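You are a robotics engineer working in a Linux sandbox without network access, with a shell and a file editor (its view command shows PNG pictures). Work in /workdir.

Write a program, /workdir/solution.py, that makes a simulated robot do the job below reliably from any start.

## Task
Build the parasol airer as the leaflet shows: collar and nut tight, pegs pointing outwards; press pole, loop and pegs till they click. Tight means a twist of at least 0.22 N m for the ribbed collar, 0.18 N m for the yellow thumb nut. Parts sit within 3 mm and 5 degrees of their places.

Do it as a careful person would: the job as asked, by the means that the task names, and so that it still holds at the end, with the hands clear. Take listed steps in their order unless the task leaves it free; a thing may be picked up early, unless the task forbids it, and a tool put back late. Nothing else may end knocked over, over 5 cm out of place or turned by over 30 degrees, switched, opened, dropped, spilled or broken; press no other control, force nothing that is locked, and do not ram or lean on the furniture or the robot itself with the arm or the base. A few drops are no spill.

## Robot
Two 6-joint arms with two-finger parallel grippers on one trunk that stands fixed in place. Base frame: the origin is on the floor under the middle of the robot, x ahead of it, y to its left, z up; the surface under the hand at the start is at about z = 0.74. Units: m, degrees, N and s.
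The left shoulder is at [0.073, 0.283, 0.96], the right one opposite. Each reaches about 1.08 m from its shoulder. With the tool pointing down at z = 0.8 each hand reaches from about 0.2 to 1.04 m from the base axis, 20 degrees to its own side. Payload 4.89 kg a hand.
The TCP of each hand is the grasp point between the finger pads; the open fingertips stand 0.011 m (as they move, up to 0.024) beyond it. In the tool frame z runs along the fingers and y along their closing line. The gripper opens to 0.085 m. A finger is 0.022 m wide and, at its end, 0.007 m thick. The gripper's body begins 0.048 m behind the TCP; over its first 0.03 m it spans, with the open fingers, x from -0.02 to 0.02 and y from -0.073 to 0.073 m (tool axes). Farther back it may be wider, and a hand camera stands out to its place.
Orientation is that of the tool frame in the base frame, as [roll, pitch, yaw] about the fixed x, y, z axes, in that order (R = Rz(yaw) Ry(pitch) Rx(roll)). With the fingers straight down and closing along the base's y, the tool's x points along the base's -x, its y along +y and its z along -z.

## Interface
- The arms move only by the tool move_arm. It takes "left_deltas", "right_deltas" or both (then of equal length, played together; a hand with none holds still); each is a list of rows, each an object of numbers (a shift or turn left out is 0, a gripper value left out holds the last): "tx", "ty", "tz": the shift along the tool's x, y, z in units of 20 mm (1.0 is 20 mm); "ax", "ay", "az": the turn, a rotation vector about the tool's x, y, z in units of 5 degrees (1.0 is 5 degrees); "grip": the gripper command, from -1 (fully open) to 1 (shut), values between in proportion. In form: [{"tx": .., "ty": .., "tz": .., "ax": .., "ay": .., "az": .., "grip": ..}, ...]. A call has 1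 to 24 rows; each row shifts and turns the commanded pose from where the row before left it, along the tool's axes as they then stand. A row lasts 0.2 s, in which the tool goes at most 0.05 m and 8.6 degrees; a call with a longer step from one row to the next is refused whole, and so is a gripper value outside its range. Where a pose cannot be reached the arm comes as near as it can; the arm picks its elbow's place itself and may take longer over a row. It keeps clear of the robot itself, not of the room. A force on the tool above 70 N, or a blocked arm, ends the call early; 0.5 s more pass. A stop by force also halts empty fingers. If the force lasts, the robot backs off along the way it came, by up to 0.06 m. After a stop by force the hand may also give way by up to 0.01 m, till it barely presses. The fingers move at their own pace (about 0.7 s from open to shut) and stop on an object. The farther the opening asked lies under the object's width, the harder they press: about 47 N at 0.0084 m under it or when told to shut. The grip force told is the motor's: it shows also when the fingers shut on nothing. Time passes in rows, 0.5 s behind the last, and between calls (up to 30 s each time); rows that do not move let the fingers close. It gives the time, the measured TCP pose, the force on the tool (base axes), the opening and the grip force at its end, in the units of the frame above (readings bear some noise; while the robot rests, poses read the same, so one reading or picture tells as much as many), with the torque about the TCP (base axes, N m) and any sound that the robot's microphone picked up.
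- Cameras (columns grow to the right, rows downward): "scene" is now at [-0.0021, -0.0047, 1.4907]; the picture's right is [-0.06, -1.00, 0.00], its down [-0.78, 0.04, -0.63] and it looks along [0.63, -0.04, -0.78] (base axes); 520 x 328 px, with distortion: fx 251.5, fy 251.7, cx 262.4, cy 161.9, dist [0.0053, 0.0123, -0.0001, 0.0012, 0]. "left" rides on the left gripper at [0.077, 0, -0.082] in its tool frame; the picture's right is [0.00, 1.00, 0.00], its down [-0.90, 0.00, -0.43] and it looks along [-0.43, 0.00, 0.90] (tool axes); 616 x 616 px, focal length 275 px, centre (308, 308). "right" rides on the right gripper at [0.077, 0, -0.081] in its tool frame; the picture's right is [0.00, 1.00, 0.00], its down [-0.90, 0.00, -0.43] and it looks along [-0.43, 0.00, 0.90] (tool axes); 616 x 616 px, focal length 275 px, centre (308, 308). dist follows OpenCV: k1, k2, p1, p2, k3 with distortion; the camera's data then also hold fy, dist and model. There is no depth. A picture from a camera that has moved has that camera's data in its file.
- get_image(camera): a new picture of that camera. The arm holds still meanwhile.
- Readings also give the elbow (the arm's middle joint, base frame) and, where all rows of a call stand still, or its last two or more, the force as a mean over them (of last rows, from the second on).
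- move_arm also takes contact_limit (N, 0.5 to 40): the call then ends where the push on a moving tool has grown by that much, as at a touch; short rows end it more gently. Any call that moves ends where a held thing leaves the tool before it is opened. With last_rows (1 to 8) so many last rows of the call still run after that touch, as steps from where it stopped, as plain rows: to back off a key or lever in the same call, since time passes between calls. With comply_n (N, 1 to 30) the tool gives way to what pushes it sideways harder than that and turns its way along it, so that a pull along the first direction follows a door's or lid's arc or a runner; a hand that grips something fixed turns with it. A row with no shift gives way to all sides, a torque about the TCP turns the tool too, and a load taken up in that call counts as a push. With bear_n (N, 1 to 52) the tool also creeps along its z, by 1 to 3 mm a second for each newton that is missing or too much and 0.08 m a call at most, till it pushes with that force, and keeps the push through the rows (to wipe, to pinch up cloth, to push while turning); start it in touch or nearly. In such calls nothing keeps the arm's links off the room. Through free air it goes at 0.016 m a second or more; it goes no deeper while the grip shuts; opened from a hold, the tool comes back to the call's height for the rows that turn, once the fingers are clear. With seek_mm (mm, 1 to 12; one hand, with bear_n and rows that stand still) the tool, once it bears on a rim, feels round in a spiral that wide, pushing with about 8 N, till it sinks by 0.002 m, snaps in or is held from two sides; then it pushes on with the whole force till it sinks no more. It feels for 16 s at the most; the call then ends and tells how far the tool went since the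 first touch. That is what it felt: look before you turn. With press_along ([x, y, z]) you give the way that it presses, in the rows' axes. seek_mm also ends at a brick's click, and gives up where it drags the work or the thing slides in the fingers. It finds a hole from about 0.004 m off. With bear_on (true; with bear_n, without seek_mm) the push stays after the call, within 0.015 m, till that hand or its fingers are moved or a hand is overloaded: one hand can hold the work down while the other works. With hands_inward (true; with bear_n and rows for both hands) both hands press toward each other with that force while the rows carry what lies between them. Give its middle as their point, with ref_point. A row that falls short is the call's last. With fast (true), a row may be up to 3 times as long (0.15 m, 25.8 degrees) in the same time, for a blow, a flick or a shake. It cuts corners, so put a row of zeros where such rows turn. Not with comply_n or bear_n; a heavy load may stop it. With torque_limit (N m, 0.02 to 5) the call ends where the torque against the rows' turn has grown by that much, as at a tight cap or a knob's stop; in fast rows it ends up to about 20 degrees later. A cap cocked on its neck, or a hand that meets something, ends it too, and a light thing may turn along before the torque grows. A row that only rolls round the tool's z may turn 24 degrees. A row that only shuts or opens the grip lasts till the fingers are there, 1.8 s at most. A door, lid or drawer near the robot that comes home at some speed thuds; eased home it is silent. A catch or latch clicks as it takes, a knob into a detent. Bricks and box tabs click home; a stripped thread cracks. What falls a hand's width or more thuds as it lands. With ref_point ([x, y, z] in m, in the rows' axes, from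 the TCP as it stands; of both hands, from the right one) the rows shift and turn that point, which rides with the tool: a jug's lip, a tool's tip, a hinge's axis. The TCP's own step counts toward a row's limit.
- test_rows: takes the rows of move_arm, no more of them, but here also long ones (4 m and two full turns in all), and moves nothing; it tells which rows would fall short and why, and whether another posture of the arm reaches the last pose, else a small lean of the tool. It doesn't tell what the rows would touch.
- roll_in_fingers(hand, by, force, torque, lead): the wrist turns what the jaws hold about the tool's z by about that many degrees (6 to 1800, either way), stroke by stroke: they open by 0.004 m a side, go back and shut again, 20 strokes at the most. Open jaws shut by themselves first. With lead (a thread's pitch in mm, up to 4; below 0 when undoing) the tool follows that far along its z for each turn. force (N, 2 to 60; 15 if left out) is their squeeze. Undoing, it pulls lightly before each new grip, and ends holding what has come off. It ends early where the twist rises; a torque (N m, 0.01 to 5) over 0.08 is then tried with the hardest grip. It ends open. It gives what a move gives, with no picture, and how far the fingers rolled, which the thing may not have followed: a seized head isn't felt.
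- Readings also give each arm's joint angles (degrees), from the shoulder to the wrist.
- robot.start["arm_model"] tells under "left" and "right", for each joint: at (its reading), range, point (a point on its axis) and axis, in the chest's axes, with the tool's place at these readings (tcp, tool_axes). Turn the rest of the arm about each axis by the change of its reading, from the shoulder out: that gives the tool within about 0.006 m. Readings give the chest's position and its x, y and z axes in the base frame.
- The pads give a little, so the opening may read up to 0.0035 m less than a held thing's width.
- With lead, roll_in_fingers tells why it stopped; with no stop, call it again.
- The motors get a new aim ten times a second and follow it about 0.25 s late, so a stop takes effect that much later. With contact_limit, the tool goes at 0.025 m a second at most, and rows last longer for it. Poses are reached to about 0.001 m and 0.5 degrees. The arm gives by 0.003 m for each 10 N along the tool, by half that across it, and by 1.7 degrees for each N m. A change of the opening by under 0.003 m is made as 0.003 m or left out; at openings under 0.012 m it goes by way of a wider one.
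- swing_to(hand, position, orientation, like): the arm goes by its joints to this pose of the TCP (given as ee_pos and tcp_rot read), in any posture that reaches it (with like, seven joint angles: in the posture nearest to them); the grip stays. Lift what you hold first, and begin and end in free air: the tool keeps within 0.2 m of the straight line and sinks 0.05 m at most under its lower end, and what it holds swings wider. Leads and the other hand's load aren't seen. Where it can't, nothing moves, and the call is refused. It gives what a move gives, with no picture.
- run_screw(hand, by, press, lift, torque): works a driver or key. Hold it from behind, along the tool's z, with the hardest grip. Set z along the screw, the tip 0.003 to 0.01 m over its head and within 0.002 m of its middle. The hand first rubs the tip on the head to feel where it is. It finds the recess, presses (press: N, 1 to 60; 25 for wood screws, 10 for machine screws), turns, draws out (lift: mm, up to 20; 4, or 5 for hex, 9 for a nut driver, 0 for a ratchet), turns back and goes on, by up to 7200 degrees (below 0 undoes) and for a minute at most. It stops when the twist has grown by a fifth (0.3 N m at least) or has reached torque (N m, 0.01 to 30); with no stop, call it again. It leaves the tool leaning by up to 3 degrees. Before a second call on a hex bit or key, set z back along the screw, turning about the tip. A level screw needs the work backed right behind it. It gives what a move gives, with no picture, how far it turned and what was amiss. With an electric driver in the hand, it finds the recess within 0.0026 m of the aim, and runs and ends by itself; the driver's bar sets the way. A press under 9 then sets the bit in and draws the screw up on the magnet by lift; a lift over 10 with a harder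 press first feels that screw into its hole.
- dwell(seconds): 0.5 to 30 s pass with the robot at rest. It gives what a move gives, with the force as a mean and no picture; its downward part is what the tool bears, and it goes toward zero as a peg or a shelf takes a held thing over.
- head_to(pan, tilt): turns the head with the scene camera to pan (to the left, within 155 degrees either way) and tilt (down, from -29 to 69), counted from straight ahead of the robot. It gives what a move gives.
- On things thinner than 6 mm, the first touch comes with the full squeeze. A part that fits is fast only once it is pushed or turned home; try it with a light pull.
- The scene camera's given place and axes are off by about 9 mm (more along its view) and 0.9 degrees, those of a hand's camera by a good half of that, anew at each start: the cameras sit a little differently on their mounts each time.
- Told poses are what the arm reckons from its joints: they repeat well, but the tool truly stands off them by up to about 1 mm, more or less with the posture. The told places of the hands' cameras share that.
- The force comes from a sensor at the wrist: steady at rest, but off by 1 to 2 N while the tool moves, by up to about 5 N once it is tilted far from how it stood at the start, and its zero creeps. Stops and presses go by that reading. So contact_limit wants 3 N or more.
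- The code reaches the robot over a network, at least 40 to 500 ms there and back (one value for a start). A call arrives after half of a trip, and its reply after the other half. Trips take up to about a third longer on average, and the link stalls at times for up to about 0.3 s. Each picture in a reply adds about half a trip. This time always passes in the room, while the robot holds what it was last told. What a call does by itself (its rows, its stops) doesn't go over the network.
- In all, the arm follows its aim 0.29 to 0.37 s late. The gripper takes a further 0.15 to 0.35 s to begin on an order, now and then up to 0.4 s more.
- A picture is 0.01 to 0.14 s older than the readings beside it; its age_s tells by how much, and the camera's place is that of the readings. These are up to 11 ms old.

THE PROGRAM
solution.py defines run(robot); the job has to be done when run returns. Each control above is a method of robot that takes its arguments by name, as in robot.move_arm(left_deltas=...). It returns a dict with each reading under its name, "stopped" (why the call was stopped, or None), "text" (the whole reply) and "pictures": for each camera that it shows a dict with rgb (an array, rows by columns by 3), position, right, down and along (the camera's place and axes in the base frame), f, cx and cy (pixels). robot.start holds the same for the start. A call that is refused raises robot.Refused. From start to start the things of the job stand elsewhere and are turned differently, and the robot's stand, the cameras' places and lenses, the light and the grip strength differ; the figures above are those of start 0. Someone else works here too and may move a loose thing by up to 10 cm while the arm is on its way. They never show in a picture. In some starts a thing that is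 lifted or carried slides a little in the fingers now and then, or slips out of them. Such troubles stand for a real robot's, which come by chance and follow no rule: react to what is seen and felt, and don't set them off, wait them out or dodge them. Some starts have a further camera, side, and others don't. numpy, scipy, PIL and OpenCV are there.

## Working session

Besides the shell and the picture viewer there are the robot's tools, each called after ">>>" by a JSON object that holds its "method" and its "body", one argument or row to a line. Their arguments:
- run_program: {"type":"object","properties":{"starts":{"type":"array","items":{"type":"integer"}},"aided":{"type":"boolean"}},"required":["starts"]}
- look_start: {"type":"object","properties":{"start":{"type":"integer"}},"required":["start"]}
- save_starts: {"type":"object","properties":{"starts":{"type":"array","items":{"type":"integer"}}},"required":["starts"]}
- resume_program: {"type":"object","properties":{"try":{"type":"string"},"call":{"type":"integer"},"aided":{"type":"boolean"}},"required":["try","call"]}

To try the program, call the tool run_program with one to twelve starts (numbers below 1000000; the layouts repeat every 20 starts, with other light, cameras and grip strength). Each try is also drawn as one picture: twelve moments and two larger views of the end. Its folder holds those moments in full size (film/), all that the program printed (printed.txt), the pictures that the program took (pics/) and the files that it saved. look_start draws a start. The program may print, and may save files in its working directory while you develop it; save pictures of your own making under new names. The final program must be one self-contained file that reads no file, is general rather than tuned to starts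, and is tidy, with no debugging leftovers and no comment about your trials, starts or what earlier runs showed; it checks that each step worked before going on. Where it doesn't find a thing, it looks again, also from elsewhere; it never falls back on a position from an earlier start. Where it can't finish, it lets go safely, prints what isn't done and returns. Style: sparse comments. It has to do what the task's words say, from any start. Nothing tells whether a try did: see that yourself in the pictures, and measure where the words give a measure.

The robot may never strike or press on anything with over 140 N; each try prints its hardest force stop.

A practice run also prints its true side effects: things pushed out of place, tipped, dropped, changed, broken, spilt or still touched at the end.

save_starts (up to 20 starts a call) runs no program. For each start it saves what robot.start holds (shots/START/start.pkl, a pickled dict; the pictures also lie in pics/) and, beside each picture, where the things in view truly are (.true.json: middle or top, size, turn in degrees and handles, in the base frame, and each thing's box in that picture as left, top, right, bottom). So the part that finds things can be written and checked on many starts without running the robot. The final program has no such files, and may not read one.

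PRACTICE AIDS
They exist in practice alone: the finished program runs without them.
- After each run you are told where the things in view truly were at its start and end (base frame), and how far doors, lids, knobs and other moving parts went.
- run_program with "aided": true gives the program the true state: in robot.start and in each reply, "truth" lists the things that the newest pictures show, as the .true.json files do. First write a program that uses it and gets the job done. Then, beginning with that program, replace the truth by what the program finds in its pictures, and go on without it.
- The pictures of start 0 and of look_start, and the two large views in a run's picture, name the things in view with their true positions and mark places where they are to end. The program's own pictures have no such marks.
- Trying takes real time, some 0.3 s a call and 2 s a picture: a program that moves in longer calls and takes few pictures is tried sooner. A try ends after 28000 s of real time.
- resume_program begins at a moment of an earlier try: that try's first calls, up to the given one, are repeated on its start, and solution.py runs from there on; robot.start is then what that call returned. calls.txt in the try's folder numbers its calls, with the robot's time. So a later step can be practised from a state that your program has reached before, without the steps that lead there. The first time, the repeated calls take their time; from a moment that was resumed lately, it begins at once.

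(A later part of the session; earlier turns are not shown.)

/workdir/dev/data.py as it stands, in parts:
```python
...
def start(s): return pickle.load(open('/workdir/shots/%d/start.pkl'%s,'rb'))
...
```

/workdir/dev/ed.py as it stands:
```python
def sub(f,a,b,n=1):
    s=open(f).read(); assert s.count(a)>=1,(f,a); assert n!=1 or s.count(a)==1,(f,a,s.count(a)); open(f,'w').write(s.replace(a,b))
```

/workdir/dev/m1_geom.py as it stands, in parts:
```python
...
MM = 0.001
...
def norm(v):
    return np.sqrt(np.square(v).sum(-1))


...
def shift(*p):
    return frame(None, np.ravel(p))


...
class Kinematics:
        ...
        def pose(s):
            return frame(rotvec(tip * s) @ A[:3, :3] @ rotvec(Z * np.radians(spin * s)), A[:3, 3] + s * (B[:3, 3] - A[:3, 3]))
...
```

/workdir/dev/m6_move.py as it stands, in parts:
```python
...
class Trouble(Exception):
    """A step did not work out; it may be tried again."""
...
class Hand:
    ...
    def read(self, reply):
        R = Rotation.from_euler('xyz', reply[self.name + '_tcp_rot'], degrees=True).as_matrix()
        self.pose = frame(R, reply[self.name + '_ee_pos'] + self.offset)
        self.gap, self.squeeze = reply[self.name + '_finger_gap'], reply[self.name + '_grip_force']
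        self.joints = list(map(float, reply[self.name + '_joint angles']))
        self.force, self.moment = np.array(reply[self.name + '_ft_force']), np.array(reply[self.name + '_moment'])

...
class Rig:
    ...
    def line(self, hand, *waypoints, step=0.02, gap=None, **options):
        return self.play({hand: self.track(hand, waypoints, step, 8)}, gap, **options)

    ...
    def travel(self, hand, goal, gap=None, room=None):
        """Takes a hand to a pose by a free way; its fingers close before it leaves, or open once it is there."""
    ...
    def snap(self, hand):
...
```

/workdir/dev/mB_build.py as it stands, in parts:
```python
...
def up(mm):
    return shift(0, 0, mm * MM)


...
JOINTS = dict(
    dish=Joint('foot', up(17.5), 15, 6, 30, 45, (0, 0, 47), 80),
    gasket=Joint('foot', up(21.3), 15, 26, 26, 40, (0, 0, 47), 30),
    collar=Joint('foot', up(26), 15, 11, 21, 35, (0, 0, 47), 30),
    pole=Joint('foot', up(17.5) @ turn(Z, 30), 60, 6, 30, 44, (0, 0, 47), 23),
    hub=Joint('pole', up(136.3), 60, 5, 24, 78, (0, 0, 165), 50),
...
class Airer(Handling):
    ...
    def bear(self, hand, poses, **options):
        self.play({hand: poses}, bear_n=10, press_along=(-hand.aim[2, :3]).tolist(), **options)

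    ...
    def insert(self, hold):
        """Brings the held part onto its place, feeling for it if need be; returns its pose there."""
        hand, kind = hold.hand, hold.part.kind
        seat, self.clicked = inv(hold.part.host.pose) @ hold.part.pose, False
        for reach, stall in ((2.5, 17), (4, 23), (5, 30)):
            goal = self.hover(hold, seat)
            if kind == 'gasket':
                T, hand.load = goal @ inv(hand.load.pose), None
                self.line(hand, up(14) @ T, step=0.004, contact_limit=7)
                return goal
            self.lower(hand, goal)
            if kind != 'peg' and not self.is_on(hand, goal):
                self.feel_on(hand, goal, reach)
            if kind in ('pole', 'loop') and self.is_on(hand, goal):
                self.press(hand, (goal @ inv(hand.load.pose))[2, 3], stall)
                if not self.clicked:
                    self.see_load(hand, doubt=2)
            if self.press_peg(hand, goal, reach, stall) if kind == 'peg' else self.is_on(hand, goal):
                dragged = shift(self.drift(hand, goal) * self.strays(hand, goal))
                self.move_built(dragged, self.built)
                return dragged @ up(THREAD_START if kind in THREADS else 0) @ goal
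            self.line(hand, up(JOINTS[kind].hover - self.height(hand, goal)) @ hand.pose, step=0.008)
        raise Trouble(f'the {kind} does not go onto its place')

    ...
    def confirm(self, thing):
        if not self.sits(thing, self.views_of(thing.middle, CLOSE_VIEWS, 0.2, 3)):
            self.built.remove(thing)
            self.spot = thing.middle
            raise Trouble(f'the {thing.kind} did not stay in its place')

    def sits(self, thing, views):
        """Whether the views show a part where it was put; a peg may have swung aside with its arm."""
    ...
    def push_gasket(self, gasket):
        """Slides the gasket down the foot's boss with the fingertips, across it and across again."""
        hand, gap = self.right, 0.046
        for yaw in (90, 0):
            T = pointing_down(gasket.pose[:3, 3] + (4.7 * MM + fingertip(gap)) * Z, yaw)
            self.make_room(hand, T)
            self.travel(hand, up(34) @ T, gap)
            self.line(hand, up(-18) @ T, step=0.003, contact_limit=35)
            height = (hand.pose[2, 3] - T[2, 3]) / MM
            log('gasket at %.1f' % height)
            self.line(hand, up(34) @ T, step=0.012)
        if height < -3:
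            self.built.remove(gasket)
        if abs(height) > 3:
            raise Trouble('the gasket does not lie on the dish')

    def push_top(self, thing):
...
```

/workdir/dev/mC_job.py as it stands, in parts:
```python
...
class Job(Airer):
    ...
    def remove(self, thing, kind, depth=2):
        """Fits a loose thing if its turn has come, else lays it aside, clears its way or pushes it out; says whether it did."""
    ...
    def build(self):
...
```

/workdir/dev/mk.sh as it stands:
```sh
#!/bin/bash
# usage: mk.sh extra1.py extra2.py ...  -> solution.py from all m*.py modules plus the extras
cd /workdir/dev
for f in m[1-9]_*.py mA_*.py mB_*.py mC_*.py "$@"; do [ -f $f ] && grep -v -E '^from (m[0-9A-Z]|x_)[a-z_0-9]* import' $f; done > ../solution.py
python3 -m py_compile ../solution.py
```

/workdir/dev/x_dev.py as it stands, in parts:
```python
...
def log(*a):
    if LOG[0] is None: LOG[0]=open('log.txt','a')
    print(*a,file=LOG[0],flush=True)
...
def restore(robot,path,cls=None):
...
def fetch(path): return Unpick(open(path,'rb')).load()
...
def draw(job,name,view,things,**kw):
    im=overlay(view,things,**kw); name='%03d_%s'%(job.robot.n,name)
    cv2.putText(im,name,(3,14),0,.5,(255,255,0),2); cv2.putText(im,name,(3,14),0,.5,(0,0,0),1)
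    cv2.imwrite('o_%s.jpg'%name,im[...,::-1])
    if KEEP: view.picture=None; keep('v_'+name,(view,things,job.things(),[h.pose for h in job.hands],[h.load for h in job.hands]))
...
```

```bash
cd /workdir/dev; cat m7_survey.py; sed -n 120,260p m5_find.py
```

```text
from m6_move import *


# ---------------------------------------------------------------- getting to know the table

LEVEL = 0.749
KIT = dict(peg=6, arm=6, dish=1, hub=1, disc=1, nut=1, gasket=1, collar=1, loop=1, pole=1)
ROUND_VIEWS = ((0, 3), (-75, 28), (-145, 26), (0, 30), (75, 28), (145, 26))
CLOSE_VIEWS = ((0, 3), (-40, 32), (-115, 30), (115, 30), (40, 32), (0, 30), (-75, 40), (75, 40))
SEARCH_SPOTS = ((-0.05, 0.26, 0.1), (-0.05, 0, 0.26), (-0.05, -0.26, 0.1), (-0.05, -0.55, 0.1), (0.1, 0.3, 0.1), (0.1, -0.3, 0.1))


class Survey(Rig):
    def look_round(self):
        """Both hands' views of the board from all sides, and where each hand's views put the board."""
        picture = self.robot.start['pictures']['scene']
        for _ in range(3):
            rough = find_board(View(picture, frame(camera_axes(picture), picture['position'])), LEVEL)[1]
            views = {hand: [] for hand in self.hands}
            for yaw, slant in ROUND_VIEWS:
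                goals = {h: looking_at(h, apply(rough, (-0.03, h.side * 0.23, 0)), 0.32, yaw, slant) for h in self.hands}
                self.play({h: self.track(h, [goals[h]], 0.09, 22) for h in self.hands}, fast=True)
                for hand in self.hands:
                    views[hand].append(self.snap(hand))
            places = [self.correct(hand, views[hand], rough) for hand in self.hands]
            distance, degrees = apart(*places)
            if distance < 0.008 and degrees < 2:
                return views, places
            for hand in self.hands:
                hand.mount = hand.told
                self.line(hand, pointing_down((0.55, 0.5 * hand.side, LEVEL + 0.35)), step=0.04)
            picture = self.robot.get_image(camera='scene')['pictures']['scene']
        raise Trouble('the board with the parts is not to be seen')

    def survey(self):
        """Finds the board, corrects both hand cameras, and finds the parts."""
        views, places = self.look_round()
        origin = self.left.arm.between(*places)[0](0.5)
        self.board = Thing('board', origin)
        for hand, place in zip(self.hands, places):
            hand.offset = origin[:3, 3] - place[:3, 3]
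            hand.pose, hand.aim = shift(hand.offset) @ hand.pose, shift(hand.offset) @ hand.aim
            for view in views[hand]:
                view.pose = origin @ inv(place) @ view.pose
                view.grey = grey_of(view, self.board)
        self.built, self.fixed = [Thing('foot', origin)], [Thing('racks', origin)]
        both = views[self.left] + views[self.right]
        self.fixed.append(find_leaflet(both, self.board, self.things()))
        for kind, count in KIT.items():
            side = dict(peg=1, arm=1, pole=0).get(kind, -1)
            low, high = origin[:3, 3] + [(-0.27, -0.47 if side < 0 else -0.13, -0.014), (0.2, 0.47 if side > 0 else 0.13, 0.1)]
            self.loose += find(views[self.left if side > 0 else self.right] if side else both, kind, count, low, high, self.things(), self.board)

    def correct(self, hand, views, rough):
        """Corrects a hand camera's mount from its views; returns where they put the board."""
        pads = Thing('pads', np.eye(4), pad_edges(hand.gap))
        mean = dict(views[0].picture, rgb=np.uint8(np.mean([v.rgb for v in views], 0)))
        mount = place_on_fingers(mean, hand.mount, pads)
        for view in views:
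            view.pose = view.pose @ inv(hand.mount) @ mount
        foot = fit(views, Thing('foot', rough), slack((20, 20, 3), 0.01), searches=4)
        board = fit(views, Thing('board', foot.pose), slack((4, 4, 2), (0.01, 0.01, 3)), [foot], pivot=foot.middle, searches=3)
        change, move = calibrate(views, View(mean, mount), pads, [Thing(kind, board.pose) for kind in ('foot', 'racks', 'board')])
        hand.mount = mount @ change
        return move @ board.pose

    def views_of(self, point, rounds, distance=0.25, enough=5):
        """Pictures of a point from those of these sides (yaw, slant) that the nearer hand can get to."""
        hand = self.left if point[1] > 0 else self.right
        self.make_room(hand, looking_at(hand, point, distance, 0, 0))
        room, views = self.room(hand), []
        for yaw, slant in rounds:
            poses = (looking_at(hand, point, distance + more, yaw, slant) for more in (0, 0.05, 0.1, 0.15))
            goal = next((T for T in poses if room.clearance(hand, T, OPEN) > 0.015 and T[2, 3] > self.board.pose[2, 3] + 0.1), None)
            if goal is not None and len(views) < enough:
                with contextlib.suppress(Trouble):
                    self.travel(hand, goal, OPEN, room)
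                    views.append(self.snap(hand))
        return views

    def missing(self, kind):
        return KIT[kind] - sum(t.kind == kind for t in self.built + [t for t in self.loose if is_sure(t)])

    def look_again(self, point, height=0.1):
        """Looks closely at a part of the table: checks what is known there, and finds what is not."""
        point = np.array([*point[:2], self.board.pose[2, 3]])
        offset = self.random.uniform(-15, 15)
        views = self.views_of(point, [(yaw + offset, slant) for yaw, slant in CLOSE_VIEWS])
        if len(views) < 3:
            return
        low, high = point - (0.2, 0.2, 0.014), point + (0.2, 0.2, height)
        self.follow_airer(views)
        for thing in [t for t in self.loose if np.all(np.abs(t.middle - point)[:2] < 0.17)]:
            others = self.things(thing)
            seen = levelled(views, settle(views, thing, others, 1.2, 3, limit=400), others, point[2])
            log('again', thing.kind, rel(self, seen.pose), '%.2f -> %.2f seen %.0f moved %.1f' % (thing.merit, seen.merit, seen.seen, 1000 * apart(seen.pose, thing.pose)[0]))
            if seen.seen > 60 or not is_sure(thing):
                self.loose.remove(thing)
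                self.loose += [seen] if is_sure(seen) else []
        for kind in KIT:
            count = self.missing(kind)
            if count > 0:
                doubtful = [t for t in self.loose if t.kind == kind and not is_sure(t)]
                found = find(views, kind, count, low, high, self.things(), self.board)
                log('found', kind, [rel(self, t.pose) + ' %.2f' % t.merit for t in found])
                self.loose = [t for t in self.loose if t not in doubtful] + sorted(doubtful + found, key=lambda t: -t.merit)[:count]
        draw(self, 'again', views[0], [t for t in self.loose if norm(t.middle - point) < 0.25], size=880)

    def search(self, kinds):
        """Goes over the table until the parts of these kinds have all been seen well."""
        for x, y, height in SEARCH_SPOTS:
            if any(self.missing(kind) > 0 for kind in kinds):
                self.look_again(apply(self.board.pose, (x, y, 0)), height)

    def follow_airer(self, views):
        """Finds the airer anew if it does not stand where it stood."""
        airer = self.built[0].carrying(self.built)
        seen = best_fit(views, airer, slack((3, 3, 0.1), (0.01, 0.01, 5 if len(self.built) > 7 else 0.5)), self.fixed, limit=120)
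        log('airer', difference(airer.pose, seen.pose, self.board.pose, airer.middle), '%.2f %.0f' % (seen.support, seen.seen))
        if seen.seen > 300 and seen.support < 0.3:
            starts = [airer.at(shift(x, y, 0) @ airer.pose) for x, y in itertools.product(np.arange(-0.1, 0.11, 0.025), repeat=2)]
            best = max((fit(views[:2], t, slack((10, 10, 0.1), (0.01, 0.01, 6)), searches=3, limit=40) for t in starts), key=lambda t: t.support)
            best = best_fit(views, best, slack((2, 2, 0.1), (0.01, 0.01, 8)), self.fixed, limit=120)
            log('airer moved?', difference(airer.pose, best.pose, self.board.pose, airer.middle), '%.2f' % best.support)
            seen = best if best.support > seen.support + 0.08 else seen
        distance, degrees = apart(seen.pose, airer.pose)
        if seen.seen > 1000 and seen.support > 0.3 and (distance > 0.0035 or degrees > 2):
            self.move_built(seen.pose @ inv(airer.pose), self.built)

    def move_built(self, move, things):
        for thing in things:
            thing.pose = move @ thing.pose
    gaps = np.maximum(b.distance(apply(a.pose, a.shape.points[::len(a.shape.points) // 60])), 0)
    return np.sort(gaps)[-15:].mean()


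def overlap(a, b):
    if norm(a.middle - b.middle) > a.shape.radius + b.shape.radius:
        return 0
    skin = a.shape.skin[::len(a.shape.skin) // 200]
    return np.mean(b.distance(apply(a.pose, skin[:, :3] - 1.2 * MM * skin[:, 3:])) < -0.3 * MM)


def judge(views, thing, blockers):
    """Rates a fitted thing by its edges and by the colour of the faces that show."""
    skin = thing.shape.skin[::len(thing.shape.skin) // 120]
    P, N = apply(thing.pose, skin[:, :3]), skin[:, 3:] @ thing.pose[:3, :3].T
    colour, values = COLOURS[thing.kind], [np.zeros(1)]
    for view in views:
        seen = (np.sum(N * unit(view.eye - P), 1) > 0.25) & (N[:, 2] > (-1 if colour in TINTS else 0.5))
        seen[seen] = view.shows(P[seen] + MM * N[seen], [*blockers, thing])
        if seen.any():
            uv = view.project(P[seen])[None]
            value = sample(colour_map(view, colour), uv)
            values.append(np.maximum(value, 0.6 * sample(colour_map(view, 'white'), uv) * (colour in TINTS))[0] / 255)
    thing.tint = 0.8 if colour == 'metal' else np.concatenate(values).mean()
    thing.merit = thing.support * thing.seen / (thing.seen + 25) * (0.35 + 0.65 * thing.tint)
    return thing


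def settle(views, thing, blockers, mm=2.5, degrees=8, searches=2, limit=120):
    """A loose part fitted to the views from a rough pose."""
    size = np.ptp(thing.shape.hull, axis=0)
    turns = np.minimum(degrees, degrees * 0.05 / np.sqrt(size @ size - size ** 2))
    colour = COLOURS[thing.kind] if COLOURS[thing.kind] == 'pink' else None
    return judge(views, fit(views, thing, slack(mm, turns, thing.pose), blockers, colour, searches=searches, limit=limit), blockers)


def look_alikes(kind):
    """Changes of pose that leave a part's outline much as it is."""
    if kind == 'arm':
        return [about(turn(Z, end) @ turn(X, roll), (0.055, 0, 0.00575)) for end in (0, 180) for roll in (0, 90, 180, 270)]
    if kind == 'peg':
        return [about(turn(Z, roll), (0.02, 0, 0)) for roll in (0, 35, -35, 90, 180, 270)]
    if kind == 'loop':
        return [about(turn(Y, spin), (0, 0, 0.0295)) for spin in range(0, 360, 40)]
    if kind == 'pole':
        return [about(turn(X, end), SHAPES[kind].middle) @ turn(Z, roll) for end in (0, 180) for roll in (0, 20, 40)]
    return [turn(Z, spin) for spin in dict(hub=(0, 20, 40), nut=(0, 12, 24)).get(kind, (0,))]


def polish(views, thing, others, level):
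    """The best of a part's look-alike poses."""
    def worth(t):
        sunk = max(0, level - 10.5 * MM - apply(t.pose, t.shape.hull)[:, 2].min()) / MM
        return t.seen * (t.support - 0.15) * (0.35 + 0.65 * t.tint) * (1 - 0.02 * sunk - 3 * max([overlap(t, o) for o in others]))
    wide = (5, 1.2, 1.2) if thing.kind == 'arm' else 2
    for _ in range(2):
        tries = [settle(views, thing.at(thing.pose @ T), others, wide, 7, limit=400) for T in look_alikes(thing.kind)]
        thing = max(tries, key=worth)
        if thing is tries[0]:
            break
    return thing


def levelled(views, thing, others, level):
    """A round part that lies flat, set upright and exactly on what bears it."""
    tilt = angle(thing.pose[:3, 2], Z)
    if thing.kind not in ROUND or 10 < tilt < (181 if thing.kind == 'dish' else 170):
        return thing
    bottom = thing.middle[2] - thing.shape.middle[2]
    tops = level + np.array([-9, 0, dict(gasket=10, disc=7.5).get(thing.kind, 0)]) * MM
    bottom = next((top for top in tops if abs(top - bottom) < 2.5 * MM), bottom)
    flat = thing.at(shift(*thing.middle[:2], bottom) @ turn(Z, heading(thing.pose[:3, 0])))
    return judge(views, fit(views, flat, slack((1, 1, 0.01), (0.01, 0.01, 4)), others), others)


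def is_sure(thing):
    return thing.merit > dict(peg=0.33, pole=0.37, nut=0.37).get(thing.kind, 0.42)


def racked(kind, board):
    """The poses that the racks hold parts of a kind in."""
    places = dict(arm=[shift(-0.015, 0.177 + 0.037 * k, 0.0188) for k in range(6)],
                  peg=[shift(-0.0997, 0.1696 + 0.038 * k, 0.0714) @ turn(Z, 180) for k in range(6)],
                  pole=[shift(-0.165, 0.1, 0.02) @ turn(X, 90) @ turn(Z, 30)],
                  gasket=[shift(-0.1, -0.345, 0.01)], disc=[shift(-0.168, -0.25, 0.0075)])
    return [Thing(kind, board.pose @ T) for T in places.get(kind, [])]


def find(views, kind, count, low, high, known, board):
    """Up to count parts of a kind in the box from low to high."""
    random, found = np.random.default_rng(len(known)), []
    level = board.pose[2, 3]
    for attempt in range(5):
        others, before = known + found, len(found)
        if attempt == 0:
            fits = [settle(views, t, others, 1, 3) for t in racked(kind, board) if np.all((low < t.middle) & (t.middle < high))]
            fits = [t for t in fits if t.merit > 0.3 and t.tint > 0.55]
        else:
            volume = Volume(views, COLOURS[kind], low, high, others, level - 9 * MM)
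            fits = [settle(views, g, others) for g in guesses(volume, kind, level, random, 6 + 4 * (count - len(found)))]
        for thing in sorted(fits, key=lambda t: -t.merit):
            if thing.merit > 0.2 and len(found) < count and all(overlap(thing, t) < 0.12 for t in known + found):
                thing = polish(views, thing, known + found, level) if attempt else thing
                thing = levelled(views, thing, known + found, level)
                if thing.merit > 0.27 and all(overlap(thing, t) < 0.06 for t in known + found):
                    found.append(thing)
        if len(found) == count or (len(found) == before and attempt > 1):
            break
    return found


def find_board(view, level):
    """The board's rough pose from a wide picture: a grey oblong on the wooden top, with the white foot on it."""
    cell, low, size = 5 * MM, (0.1, -0.9), (230, 360)
    r, g, b = cv2.split(view.onto(view.rgb, level, *low, size, cell).astype(np.float32))
    bright = (r + g + b) / 3 + 1
    wood = ramp((r - b) / bright, 0.15, 0.35)
    grey, white = (1 - wood) * ramp(bright, 40, 80), (1 - wood) * ramp(bright - cv2.blur(bright, (45, 45)), 10, 50)
    xy = lifted((np.indices((181, 181)).reshape(2, -1).T - 90) * cell, -4 * MM)
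    best = (-np.inf, None)
    for yaw in range(-15, 16, 3):
        P = apply(turn(Z, -yaw), xy)
        out, far = SHAPES['board'].distance(P), norm(P[:, :2])
        total = 0
        for image, plus, minus in ((grey - wood, out < 0, (out > 0) & (out < 0.03)), (0.6 * white, far < 0.065, (far > 0.09) & (far < 0.11))):
            kernel = np.float32(plus / plus.sum() - minus / minus.sum()).reshape(181, 181)
            total = total + cv2.filter2D(image, -1, kernel, borderType=cv2.BORDER_CONSTANT)
        at = np.unravel_index(np.argmax(total), size)
        best = max(best, (total[at], shift(*np.array(at) * cell + low, level) @ turn(Z, yaw)), key=lambda pair: pair[0])
    return best


def find_leaflet(views, board, known):
    starts = [Thing('leaflet', board.pose @ shift(0.185, y, -0.008)) for y in np.linspace(-0.15, 0.15, 7)]
    fits = [fit(views, t, slack((22, 22, 0.1), (0.01, 0.01, 6)), known, pivot=t.pose[:3, 3], searches=3, limit=80) for t in starts]
    best = max(fits, key=lambda t: t.support)
    return fit(views, best, slack((8, 8, 0.1), (0.01, 0.01, 2)), known, pivot=best.pose[:3, 3], limit=150)
```

```bash
cd /workdir; grep -n "TROUBLE\|^plan\|push\|urgent" runs/030_start74/log.txt | cut -c1-200 | tail -50; cat dev/x_dev.py | head -80
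```

```text
150:plan arm (-15.3 177.2 19.0) (-1.1 -0.1 0.0) left 0.64 w10 o26 (14.6 177.7 42.3) (-178.9 0.1 -180.0) | left 0.69 w10 o20 (42.4 -22.9 199.2) (180.0 0.0 150.0)
172:urgent []
173:plan arm (-15.4 251.2 19.0) (0.8 -0.1 0.0) left 0.65 w10 o26 (14.6 250.9 42.2) (179.2 0.1 -180.0) | left 0.63 w10 o20 (1.6 -49.2 199.2) (180.0 -0.0 90.2)
193:urgent []
194:plan arm (-15.4 214.2 19.0) (-0.3 -0.0 0.0) left 0.65 w10 o26 (14.6 214.3 42.3) (-179.7 0.0 -180.0) | left 1.06 w10 o20 (43.8 24.2 199.2) (-180.0 -0.0 -150.0)
214:urgent []
215:plan arm (-15.4 287.8 19.0) (-0.2 -0.1 0.0) left 0.67 w10 o26 (14.5 287.9 42.3) (-179.8 0.1 -180.0) | left 1.05 w10 o20 (-41.4 -24.7 199.2) (180.0 0.0 30.0)
235:urgent []
236:plan arm (-15.5 324.7 18.9) (0.7 -0.1 0.0) left 0.68 w10 o26 (14.5 324.4 42.2) (179.3 0.1 -180.0) | left 1.49 w10 o20 (0.5 48.8 199.2) (-180.0 0.0 -89.9)
256:urgent []
257:plan arm (27.2 311.4 5.7) (91.4 0.3 94.6) left 0.40 w12 o28 (26.1 403.8 27.0) (-178.6 -0.0 94.6) | left 0.98 w12 o26 (-26.8 222.1 151.4) (135.0 0.0 -49.8) | right 0.87 w10 o24 (-93.2 257.9 148.6) 
300:plan disc (-167.6 -248.9 7.5) (0.0 0.0 -0.0) right 0.13 w57 o73 (-167.6 -248.9 28.3) (-180.0 -0.0 150.0) | right 0.21 w57 o67 (-0.7 1.9 209.3) (180.0 0.0 150.3)
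320:plan nut (-169.5 -333.9 -0.0) (-0.0 -0.0 -162.0) right 0.29 w32 o48 (-169.5 -333.9 26.1) (180.0 -0.0 -177.0) | right 0.02 w32 o42 (-0.2 1.9 223.8) (180.0 0.0 -179.7)
442:plan loop (87.1 -94.3 11.2) (98.9 1.1 41.1) right 1.36 w17 o33 (93.7 -101.3 32.0) (178.9 20.0 -49.3) | right 0.67 w17 o31 (-43.8 226.5 141.7) (180.0 -39.4 140.2) | left 0.64 w6 o20 (-76.2 253.5 15
482:urgent [('peg', '(-82 237 12)')]
483:push peg (-77.1 210.7 16.1) (81.2 0.7 32.2) (3.2 -87.9 0.0) left (-75.5 295.2 29.1) (180.0 -20.0 -177.7)
504:urgent [('peg', '(-75 159 12)')]
505:push peg (-65.9 133.0 15.5) (80.6 -1.1 41.0) (-12.1 -10.4 0.0) left (-46.3 182.1 26.7) (180.0 -0.0 175.8)
525:urgent [('peg', '(-84 150 12)')]
526:push peg (-74.8 124.9 16.1) (80.7 -0.3 42.4) (10.7 -11.9 0.0) left (-134.8 186.6 29.4) (180.0 20.0 177.3)
547:urgent [('peg', '(-84 151 12)')]
548:plan peg (-191.5 214.8 16.1) (80.6 -1.0 -73.0) left 0.20 w13 o29 (-153.1 205.9 31.5) (-179.0 -0.0 -163.0) | left 0.69 w13 o27 (-41.0 260.7 134.2) (180.0 -40.3 -114.8) | right 0.67 w14 o28 (-79.0 2
586:urgent [('peg', '(-84 151 12)')]
587:plan peg (-56.4 278.3 15.2) (80.4 -0.7 11.6) left 1.42 w13 o29 (-40.5 298.8 46.3) (179.3 -0.0 101.6) | left 0.76 w13 o27 (-51.6 265.3 145.8) (-180.0 40.2 90.2) | right 0.68 w14 o28 (-68.4 214.7 15
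621:urgent [('peg', '(-84 151 12)')]
622:plan peg (-162.3 293.7 15.7) (78.2 -0.9 110.1) left 0.21 w13 o29 (-200.9 300.6 30.1) (179.1 -0.0 -159.9) | left 0.72 w13 o27 (-51.6 266.2 134.1) (-180.0 39.1 90.2) | right 0.65 w14 o28 (-68.4 213.
657:urgent [('peg', '(-84 151 12)')]
658:plan peg (-229.4 12.8 -2.5) (77.5 -37.0 25.5) right 1.76 w15 o31 (-239.3 56.8 25.4) (-156.0 0.0 -64.5) | right 0.64 w15 o29 (-39.9 213.3 183.3) (177.7 -38.8 143.8) | left 0.70 w14 o28 (-80.1 266.7
695:urgent [('peg', '(-84 151 12)')]
696:plan peg (-140.4 375.9 15.9) (81.1 -1.0 -114.6) left 2.05 w13 o29 (-135.2 352.1 44.8) (178.9 -20.0 -24.3) | left 0.44 w13 o27 (-51.6 262.7 141.6) (-180.0 30.6 90.2) | right 0.39 w14 o28 (-68.4 217
730:urgent [('peg', '(-84 151 12)')]
731:TROUBLE Trouble('there is no way to take the peg') 
742:urgent [('peg', '(-84 151 12)')]
743:TROUBLE Trouble('there is no way to take the peg') 
752:urgent [('peg', '(-84 151 12)')]
753:TROUBLE Trouble('there is no way to take the peg') 
763:urgent [('peg', '(-84 151 12)')]
764:TROUBLE Trouble('there is no way to take the peg') 
773:urgent [('peg', '(-84 151 12)')]
774:TROUBLE Trouble('there is no way to take the peg') 
783:urgent [('peg', '(-84 151 12)')]
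784:TROUBLE Trouble('there is no way to take the peg') 
793:urgent [('peg', '(-84 150 12)')]
794:TROUBLE Trouble('there is no way to take the peg') 
804:urgent [('peg', '(-84 150 12)')]
805:TROUBLE Trouble('there is no way to take the peg') 
814:urgent [('peg', '(-84 151 12)')]
815:plan peg (-74.8 125.0 16.0) (80.8 -0.6 41.7) left 1.71 w12 o28 (-82.0 113.5 29.7) (-168.1 39.4 -130.8) | left -0.40 w12 o28 (-179.9 211.8 31.6) (-167.8 38.8 -172.1)
836:urgent []
837:plan peg (-165.6 215.3 15.9) (81.0 -0.2 0.6) left 1.52 w15 o31 (-150.9 263.4 32.7) (166.8 -0.0 90.6) | left 0.78 w15 o29 (-51.4 271.3 129.3) (178.3 40.6 87.5) | right 0.70 w14 o28 (-68.6 208.7 170
import pickle,os,time,traceback
np.set_printoptions(precision=2,suppress=True,linewidth=170)
cv2.setNumThreads(1)
LOG=[None]; KEEP=True
def log(*a):
    if LOG[0] is None: LOG[0]=open('log.txt','a')
    print(*a,file=LOG[0],flush=True)
def v1(v,k=1,n=1): return '('+' '.join('%.*f'%(n,x*k) for x in v)+')'
class Spy:
    """counts calls and logs replies"""
    def __init__(s,robot,n=0): s.r=robot; s.start=robot.start; s.Refused=robot.Refused; s.n=n; s.job=None; s.last=robot.start
    def __getattr__(s,name):
        def f(**kw):
            try: r=getattr(s.r,name)(**kw)
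            except s.Refused as e:
                log('REFUSED',name,e); raise
            s.n+=1
            if name=='get_image' and 'heard' in r['text']: log('PICTURE HEARD',r['text'][-60:])
            if name not in('get_image','test_rows'):
                s.last=r
                o=' '.join('%s=%s'%(k,np.round(v,3) if not isinstance(v,(str,bool)) else v) for k,v in kw.items() if not k.endswith('_deltas') and k not in('hand','fast')); hs=[k[:-7] for k in kw if k.endswith('_deltas')] or [kw.get('hand')]
                out=''
                for h in hs:
                    if h and s.job:
                        H=getattr(s.job,h); T=frame(Rotation.from_euler('xyz',r[h+'_tcp_rot'],degrees=True).as_matrix(),r[h+'_ee_pos']+H.offset)
                        O=s.job.board.pose[:3,3] if s.job.board else 0
                        out+=' %s p%s e%s %.1f F%s M%s g%.1f/%.0f'%(h[0].upper(),v1(T[:3,3]-O,1000),v1((T-H.aim)[:3,3],1000),apart(T,H.aim)[1],v1(r[h+'_ft_force'],1,0),v1(r[h+'_moment'],1,2),r[h+'_finger_gap']*1000,r[h+'_grip_force'])
                extra=[l.replace('the force on the tool changed by as much as was asked; the commanded pose now lies on the row\'s line, as far along as the tool got','TOUCH').replace('stopped in ','') for l in r['text'].split('\n') if l.strip() and not l.startswith(('t:','left_','right_','chest','head pan')) and 'joints allow' not in l]
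                log('#%d t%.0f %s %s%s %s'%(s.n,r['t'],name if name!='move_arm' else 'n%d'%len(kw[hs[0]+'_deltas']),o,out,' | '.join(extra)))
            return r
        return f
def pr(T): return '%s %s'%(v1(T[:3,3],1000),v1(Rotation.from_matrix(T[:3,:3]).as_euler('xyz',degrees=True)))
def rel(job,T): return pr(inv(job.board.pose)@T)
class Pick(pickle.Pickler):
    def persistent_id(s,o):
        if type(o).__name__=='Shape':
            for k,v in SHAPES.items():
                if v is o: return ('S',k)
            for k,v in GRIPPERS.items():
                if v is o: return ('G',k)
            if o is CAMERA_HOUSING: return ('C',0)
        if isinstance(o,Spy): return ('R',0)
        if isinstance(o,type) and o.__name__ in globals() and globals()[o.__name__] is o and o.__name__[0].isupper() and o.__name__ not in('Rotation',): return ('T',o.__name__)
    def reducer_override(s,o):
        if type(o).__name__=='View': o.maps={}
        return NotImplemented
class Unpick(pickle.Unpickler):
    def persistent_load(s,p): return dict(S=lambda k:SHAPES[k],G=lambda k:gripper(k*MM),C=lambda k:CAMERA_HOUSING,R=lambda k:None,T=lambda k:globals().get(k,Survey))[p[0]](p[1])
def checkpoint(job,name):
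    G=[t.grasps for t in job.loose]
    for t in job.loose: t.grasps=None
    with open('ck_%s.pkl'%name,'wb') as f: Pick(f).dump((job,job.robot.n))
    for t,g in zip(job.loose,G): t.grasps=g
    log('== checkpoint',name,'call',job.robot.n)
def restore(robot,path,cls=None):
    job,n=Unpick(open(path,'rb')).load()
    if cls: job.__class__=cls
    upgrade(job)
    job.robot=Spy(robot,n); job.robot.job=job
    for h in job.hands:
        p=h.pose; h.read(robot.start)
        if apart(p,h.pose)[0]>.001: log('restored',h.name,(h.pose-p)[:3,3]*1000)
    return job
def upgrade(job):
    for k,v in dict(asides=0,troubled=False,checked=set(),clicked=False,spot=None,failed=[],random=np.random.default_rng(0)).items(): job.__dict__.setdefault(k,v)
    for t in job.things()+[job.board]+[h.load for h in job.hands if h.load]:
        for k,v in dict(riders=(),merit=.5,covered={},home=True).items(): t.__dict__.setdefault(k,v)
        t.grasps=None; t.shape=SHAPES[t.kind]
def fresh(robot,cls):
    spy=Spy(robot); job=cls(spy); spy.job=job; return job
def keep(name,obj):
    with open(name+'.pkl','wb') as f: Pick(f).dump(obj)
def fetch(path): return Unpick(open(path,'rb')).load()
def overlay(view,things,size=440,pad=12,blockers=(),box=None):
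    pts=[]
    for t in things:
        eye=apply(inv(t.pose),view.eye); P,_,_=t.shape.contour(eye); P=apply(t.pose,P[~t.shape.hides(P,eye)])
        P=P[view.shows(P,[b for b in [*things,*blockers] if b is not t])]; pts.append(view.project(P))
    A=np.vstack(pts+[np.zeros((0,2))])
    if box is None and not len(A): box=(308,308,308)
```

```bash
cd /workdir/dev; cp -r /workdir/dev /workdir/dev_bak_ctx10 2>/dev/null; python3 - <<'E'
from ed import sub
sub('mB_build.py','''                self.line(hand, up(14) @ T, step=0.004, contact_limit=7)
                return goal
''','''                self.line(hand, up(30) @ T, up(23) @ T, step=0.003, contact_limit=7)
                return goal
''')
sub('mB_build.py','''            self.travel(hand, up(34) @ T, gap)
            self.line(hand, up(-18) @ T, step=0.003, contact_limit=35)
            height = (hand.pose[2, 3] - T[2, 3]) / MM
            log('gasket at %.1f' % height)
            self.line(hand, up(34) @ T, step=0.012)
        if height < -3:
            self.built.remove(gasket)
        if abs(height) > 3:
            raise Trouble('the gasket does not lie on the dish')
''','''            self.travel(hand, up(45) @ T, gap)
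            self.line(hand, up(-18) @ T, step=0.003, contact_limit=35)
            if hand.pose[2, 3] > T[2, 3] + 0.02:  # caught on the boss's rim
                log('gasket caught at %.1f' % ((hand.pose[2, 3] - T[2, 3]) / MM))
                self.bear(hand, [hand.aim] * 2, seek_mm=2.5)
                log('gasket sought to %.1f' % ((hand.pose[2, 3] - T[2, 3]) / MM))
                self.line(hand, up(-18) @ T, step=0.003, contact_limit=25)
            height = (hand.pose[2, 3] - T[2, 3]) / MM
            log('gasket at %.1f' % height)
            self.line(hand, up(45) @ T, step=0.012)
        if not self.sits(gasket, [self.snap(hand)]):
            self.confirm(gasket)
        if abs(height) > 3:
            raise Trouble('the gasket does not lie on the dish')
''')
E
cat > e7.py <<'E'
OFF=[(2,0),(-2,0),(0,2),(0,-2)]
@guarded
def run(robot):
    for s in (63,60,65,68,77,79,62,74):
        import glob
        hit=None
        for p in sorted(glob.glob('/workdir/runs/030_start%d/ck_0[34]*.pkl'%s)):
            job,n=fetch(p)
            if all(norm(h.pose[:3,3]-h.offset-robot.start[h.name+'_ee_pos'])<.001 for h in job.hands): hit=p; break
        if hit: break
    job=restore(robot,hit,Job); log(hit)
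    d=eval(open('/workdir/dev/off.txt').read())
    hover=job.hover
    once=[d]
    def bad(hold,seat):
        goal=hover(hold,seat)
        if hold.part.kind=='gasket' and once:
            d=once.pop(); goal=shift(hold.hand.pose[:3,:3]@(np.array([*d,0])*MM))@goal
        return goal
    job.hover=bad
    ins=job.insert
    def insert(hold):
        T=ins(hold)
        return job.built[0].pose@JOINTS['gasket'].seat if hold.part.kind=='gasket' else T
    job.insert=insert
    push=job.push_gasket
    def pg(g):
        draw(job,'let',job.snap(job.right),[],box=(308,260,130)); push(g)
    job.push_gasket=pg
    step=job.step
    def st(kind):
        if kind=='collar': raise SystemExit
        step(kind)
    job.step=st
    globals()['checkpoint']=lambda *a:0
    try: job.build()
    except SystemExit: log('GASKET DONE')
E
echo "(-2,0)" > off.txt; ./mk.sh x_dev.py e7.py; for s in 63 60 65 68; do grep -n "checkpoint" /workdir/runs/030_start$s/log.txt | head -4 | tr '\n' ' '; echo; done; cat m9_handle.py
```

```text
8:== checkpoint 018 call 18 29:== checkpoint 035 call 35 46:== checkpoint 050 call 50 58:== checkpoint 059 call 59 
8:== checkpoint 018 call 18 29:== checkpoint 035 call 35 46:== checkpoint 050 call 50 58:== checkpoint 059 call 59 
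8:== checkpoint 018 call 18 29:== checkpoint 035 call 35 46:== checkpoint 050 call 50 58:== checkpoint 059 call 59 
8:== checkpoint 018 call 18 29:== checkpoint 035 call 35 46:== checkpoint 050 call 50 58:== checkpoint 059 call 59 
from m8_grasp import *


# ---------------------------------------------------------------- planning how to take a part

def cheapest(options):
    return sorted((o for o in options if o[0] < np.inf), key=lambda o: o[0])


def varied(holds):
    """The best few of the holds at each place on the part."""
    places = {}
    for hold in holds:
        places.setdefault(tuple(np.round(hold.grasp.pose[:3, 3] / 0.02)), []).append(hold)
    return [hold for group in places.values() for hold in best_holds(group, 2, 20)]


class Planner(Survey):
    def wary(self, holds):
        """Adds a cost to holds that are like one that has failed."""
        for hold, (hand, tool) in itertools.product(holds, self.failed):
            if hold.hand is hand and norm(hold.tool[:3, 3] - tool[:3, 3]) < 0.008 and np.abs(hold.tool - tool).max() < 0.25:
                hold.cost += 1.2
        return holds

    def picks(self, thing, also=(), without=(), fitting=False):
        thing.grasps = thing.grasps or ([] if fitting else found_grasps(thing))
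        room = Room(self.things(thing, *without) + list(also), self.board)
        return self.wary(pick_holds(self.hands, thing, room, FITTING[thing.kind] + ([] if fitting or thing.kind == 'dish' else thing.grasps)))

    def fits(self, goals):
        room = Room(self.things(), self.board)
        return self.wary([Hold(hand, g, goal, room, PLAY_OUT, g.cost + goal.cost, goal.hover)
                          for hand in self.hands for goal in goals for g in FITTING[goal.kind]])

    def plan(self, things, goals):
        """The holds in turn that bring one of the things to one of the goals most easily, or None."""
        fitting, fits, others = [p for thing in things for p in self.picks(thing, fitting=True)], self.fits(goals), None
        for _ in range(6):
            cost, way = self.direct(fitting, fits)
            if cost > 4.5:
                others = others or [self.picks(thing) for thing in things]
                good = [p for holds in others for hand in self.hands for p in varied([h for h in holds if h.hand is hand])]
                way = self.passed(good, fits, cost) or way
            if way is None or (way[0].is_reachable() and way[-1].is_reachable()):
                return way
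        return None

    def direct(self, picks, fits):
        alike, best = {}, (np.inf, None)
        for f in fits:
            alike.setdefault((f.hand, f.grasp), []).append(f)
        for cost, p, f in cheapest((p.cost + f.cost, p, f) for p in picks for f in alike.get((p.hand, p.grasp), ()))[:1500]:
            if cost > best[0]:
                break
            if p.check() and f.check():
                best = min(best, (p.cost + f.cost + apart(p.tool, f.tool)[1] / 900, [p, f]), key=lambda way: way[0])
        return best

    def passed(self, picks, fits, limit=np.inf):
        """The best way that passes the part from one hand to the other, if it costs less than limit."""
        best, agree, met = None, {}, {}
        for cost, p, f in cheapest((p.cost + f.cost + 1.5, p, f) for p in picks for f in fits if f.hand is not p.hand)[:8000]:
            if cost > limit or len(met) > 25:
                break
            if (p.grasp, f.grasp) not in agree:
                agree[p.grasp, f.grasp] = grips_agree(p.grasp, f.grasp)
            if agree[p.grasp, f.grasp] and f.check() and p.cost + f.cost + 1.5 < limit:
                if (p, f.grasp) not in met:
                    met[p, f.grasp] = self.meeting(p, f)
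                if met[p, f.grasp]:
                    best, limit = [p, *met[p, f.grasp], f], p.cost + f.cost + 1.5
        return best

    def meeting(self, giving, taking):
        room = giving.room
        spots = [(4 * z + 0.3 * (y < 0), apply(self.board.pose, (-0.06, y, z))) for y in (0.24, -0.24) for z in (0.1, 0.15, 0.2, 0.27)]
        for _, pose in meetings(giving.hand, giving.grasp, taking.hand, taking.grasp, spots)[:80]:
            give, take = holds = [Hold(h.hand, h.grasp, giving.part.at(pose), room, ()) for h in (giving, taking)]
            if any(np.abs(h.tool - tool).max() < 0.03 for h in holds for _, tool in self.failed):
                continue
            if room.gap_to(give.part) > 0.015 and all(room.clearance(h.hand, h.tool @ shift(0, 0, -back), h.grasp.width + 0.014) > 0.012
                                                      for h in holds for back in (0, BACK_OFF)):
                a, b = (h.hand.links(h.tool)[0] for h in holds)
                if np.min(norm(a[:, None, :3] - b[:, :3]) - a[:, None, 3] - b[:, 3]) > 0.04:
                    give.opening, take.opening = (h.grasp.width + 0.014 for h in holds)
                    return holds
        return None

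    def resting_place(self, hand, grasp, thing):
        """A hold that lays a part down where there is most room about it."""
        room = Room(self.things(thing), self.board)
        spots = apply(self.board.pose, lifted(np.mgrid[-0.15:0.08:0.02, -0.34:0.35:0.02].reshape(2, -1).T, 0))
        flat = cKDTree(room.points[::5, :2])
        space = np.minimum(flat.query(spots[:, :2])[0], norm(spots - self.built[0].pose[:3, 3]) - 0.19)
        space = np.minimum(space, 0.07) - [0.03 * any(awkwardness(h, pointing_down(p + (0.04, 0, 0.06))) == np.inf for h in self.hands) for p in spots]
        rests, odds = resting(thing.shape)
        hanging = frame((pointing_down((0, 0, 0)) @ inv(grasp.pose))[:3, :3]) @ shift(-thing.shape.middle)
        lowest = apply(hanging, np.vstack([thing.shape.hull, apply(grasp.pose, gripper(grasp.width).hull)]))[:, 2].min()
        ways = [(0.01 * angle(T[2, :3], thing.pose[2, :3]), T) for T in rests[odds > 0.04]] + [(3, shift(0, 0, -lowest) @ hanging)]
        carry, holds = norm((spots - thing.middle)[:, :2]), []
        carry[carry < 0.1] = 1
        best = np.argsort(0.02 * norm(spots[:, :2] - (0.3, 0)) + 0.025 * carry - space)[:12:2]
        for k, (cost, T), yaw in itertools.product(best, ways, range(0, 360, 30)):
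            part = thing.at(shift(spots[k] + 2 * MM * Z) @ turn(Z, yaw) @ T)
            if part.pose[2, :3] @ grasp.pose[:3, 2] < -0.4:
                P = apply(part.pose, part.shape.points[::40])[:, :2]
                near, under = flat.query(P)[0].min(), max(0.2 - norm(P - self.built[0].pose[:2, 3]).min(), 0)
                if near > 0.008:
                    holds.append(Hold(hand, grasp, part, room, PLAY_IN, cost + carry[k] + 20 * under - 40 * min(near, 0.05)))
        return first_reachable(self.wary(holds))

    def aside(self, thing):
        """The holds that take a thing and lay it down elsewhere, or None."""
        for pick in best_holds(self.picks(thing), 6):
            lay = pick.is_reachable() and self.resting_place(pick.hand, pick.grasp, thing)
            if lay:
                return [pick, lay]
        return None

    def hardship(self, thing, also, without):
        costs = [hold.cost for hold in best_holds(self.picks(thing, also, without), 6)]
        return np.mean(costs + [6] * (6 - len(costs)))

    def pushing(self, thing, limit, without):
        """A touch beside a thing and the shift that pushes it to where its hardship is least and under limit, or None."""
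        whole, room = Room(self.things(), self.board), Room(self.things(thing), self.board)
        need, options = min(room.gap_to(thing.at(shift(MM * Z) @ thing.pose)), 0) - 0.5 * MM, []
        along = heading(thing.pose[:3, np.argmax(np.ptp(thing.shape.hull, axis=0))])
        for direction in lifted(circle(1, 12, along), 0):
            grasps = [g for g in touches(thing, direction) if not whole.surely_blocks(thing.pose @ g.pose, 0)]
            holds = best_holds(self.wary([Hold(hand, g, thing, whole, (0,), g.cost) for hand in self.hands for g in grasps]), 10, 60)
            for steps in range(1, 17):
                way = 0.008 * steps * direction
                moved = thing.at(shift(way) @ thing.pose)
                holds = [h for h in holds if room.clearance(h.hand, shift(way + RUN_UP * direction) @ h.tool, 0) > 1.5 * MM]
                if (not holds or room.gap_to(moved.at(shift(MM * Z) @ moved.pose)) < need
                        or self.board.distance(np.array([moved.middle, thing.middle])) @ (1, -1) > 0.01):
                    break
                if steps in (2, 4, 7, 11, 16):
                    moved.grasps = thing.grasps
                    hardship = self.hardship(moved, [], [thing, *without])
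                    if hardship < limit:
                        options.append((hardship + holds[0].cost / 3 + steps / 20 + self.random.random() / 2, holds, way))
        return next(((hold, way) for _, holds, way in cheapest(options) for hold in holds[:3]
                     if all(Route(hold.hand, room, 0, None).leads_out(shift(k * way) @ hold.tool @ shift(0, 0, -BACK_OFF)) for k in (0, 1))), None)

    def neighbours(self, thing):
        return sorted((t for t in self.loose if t is not thing and norm(t.middle - thing.middle) < 0.17),
                      key=lambda t: t.distance(apply(thing.pose, thing.shape.points[::9])).min())

    def blockers(self, thing):
        """The loose things that keep the fingers from a thing."""
        near = self.neighbours(thing)
        hold = near and first_reachable(self.picks(thing, without=near))
        if not hold:
            return []
        poses = [hold.tool @ shift(0, 0, -back) for back in (0, 0.02, BACK_OFF)] + [hold.lift()]
        return [t for t in near if any(Room([t], self.board).clearance(hold.hand, T, hold.opening) < 0.7 * MM for T in poses)] or near[:2]
```

>>> {"method": "resume_program", "body": {
  "try": "030_start63",
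  "call": 35
}}

```text
start 63: the program ran to its end; ended at 2308 s after 1226 calls; force stops 0; side effects: none; picture: runs/035_start63/film.png
truly, at the start (base frame, m): drip dish middle [0.67, -0.285, 0.758], turned -90.0 degrees; dish gasket middle [0.535, -0.335, 0.761], turned -90.0 degrees; slotted hub middle [0.475, -0.155, 0.76], turned -90.0 degrees; airer arm middle [0.675, 0.372, 0.77], turned 0.0 degrees; airer arm middle [0.675, 0.335, 0.77], turned 0.0 degrees; airer arm middle [0.568, 0.263, 0.755], turned 90.0 degrees; airer arm middle [0.675, 0.261, 0.77], turned 0.0 degrees; airer arm middle [0.675, 0.224, 0.77], turned 0.0 degrees; airer arm middle [0.675, 0.187, 0.77], turned 0.0 degrees; clamp disc middle [0.467, -0.24, 0.761], turned -90.0 degrees; ribbed collar middle [0.634, -0.152, 0.757], turned -34.0 degrees; six-sided pole middle [0.47, 0.007, 0.769], turned 97.0 degrees; clip-on peg middle [0.515, 0.378, 0.756], turned -175.0 degrees; clip-on peg middle [0.445, 0.362, 0.756], turned 20.0 degrees; clip-on peg middle [0.527, 0.298, 0.795], turned -180.0 degrees; clip-on peg middle [0.482, 0.255, 0.756], turned -133.0 degrees
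truly, at the end (base frame, m): drip dish middle [0.634, 0.01, 0.776], turned -97.0 degrees; dish gasket middle [0.647, 0.008, 0.791], turned -82.0 degrees; slotted hub middle [0.475, -0.155, 0.76], turned -90.0 degrees; airer arm middle [0.675, 0.372, 0.77], turned 0.0 degrees; airer arm middle [0.675, 0.335, 0.77], turned 0.0 degrees; airer arm middle [0.568, 0.263, 0.755], turned 90.0 degrees; airer arm middle [0.675, 0.261, 0.77], turned 0.0 degrees; airer arm middle [0.675, 0.224, 0.77], turned 0.0 degrees; airer arm middle [0.675, 0.187, 0.77], turned 0.0 degrees; clamp disc middle [0.585, -0.25, 0.753], turned -120.0 degrees; ribbed collar middle [0.634, -0.152, 0.757], turned -34.0 degrees; six-sided pole middle [0.47, 0.007, 0.769], turned 97.0 degrees; clip-on peg middle [0.515, 0.378, 0.756], turned -175.0 degrees; clip-on peg middle [0.445, 0.362, 0.756], turned 20.0 degrees; clip-on peg middle [0.527, 0.298, 0.795], turned -180.0 degrees; clip-on peg middle [0.482, 0.255, 0.756], turned -133.0 degrees
Hitch: the gasket did not stay in its place
Hitch: the gasket is not where it was
Hitch: the gasket is not where it was
Hitch: the gasket is not where it was
Hitch: the gasket is not where it was
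Hitch: the right hand did not arrive
Hitch: no gasket is to be seen
Hitch: the gasket is not where it was
Hitch: no gasket is to be seen
```

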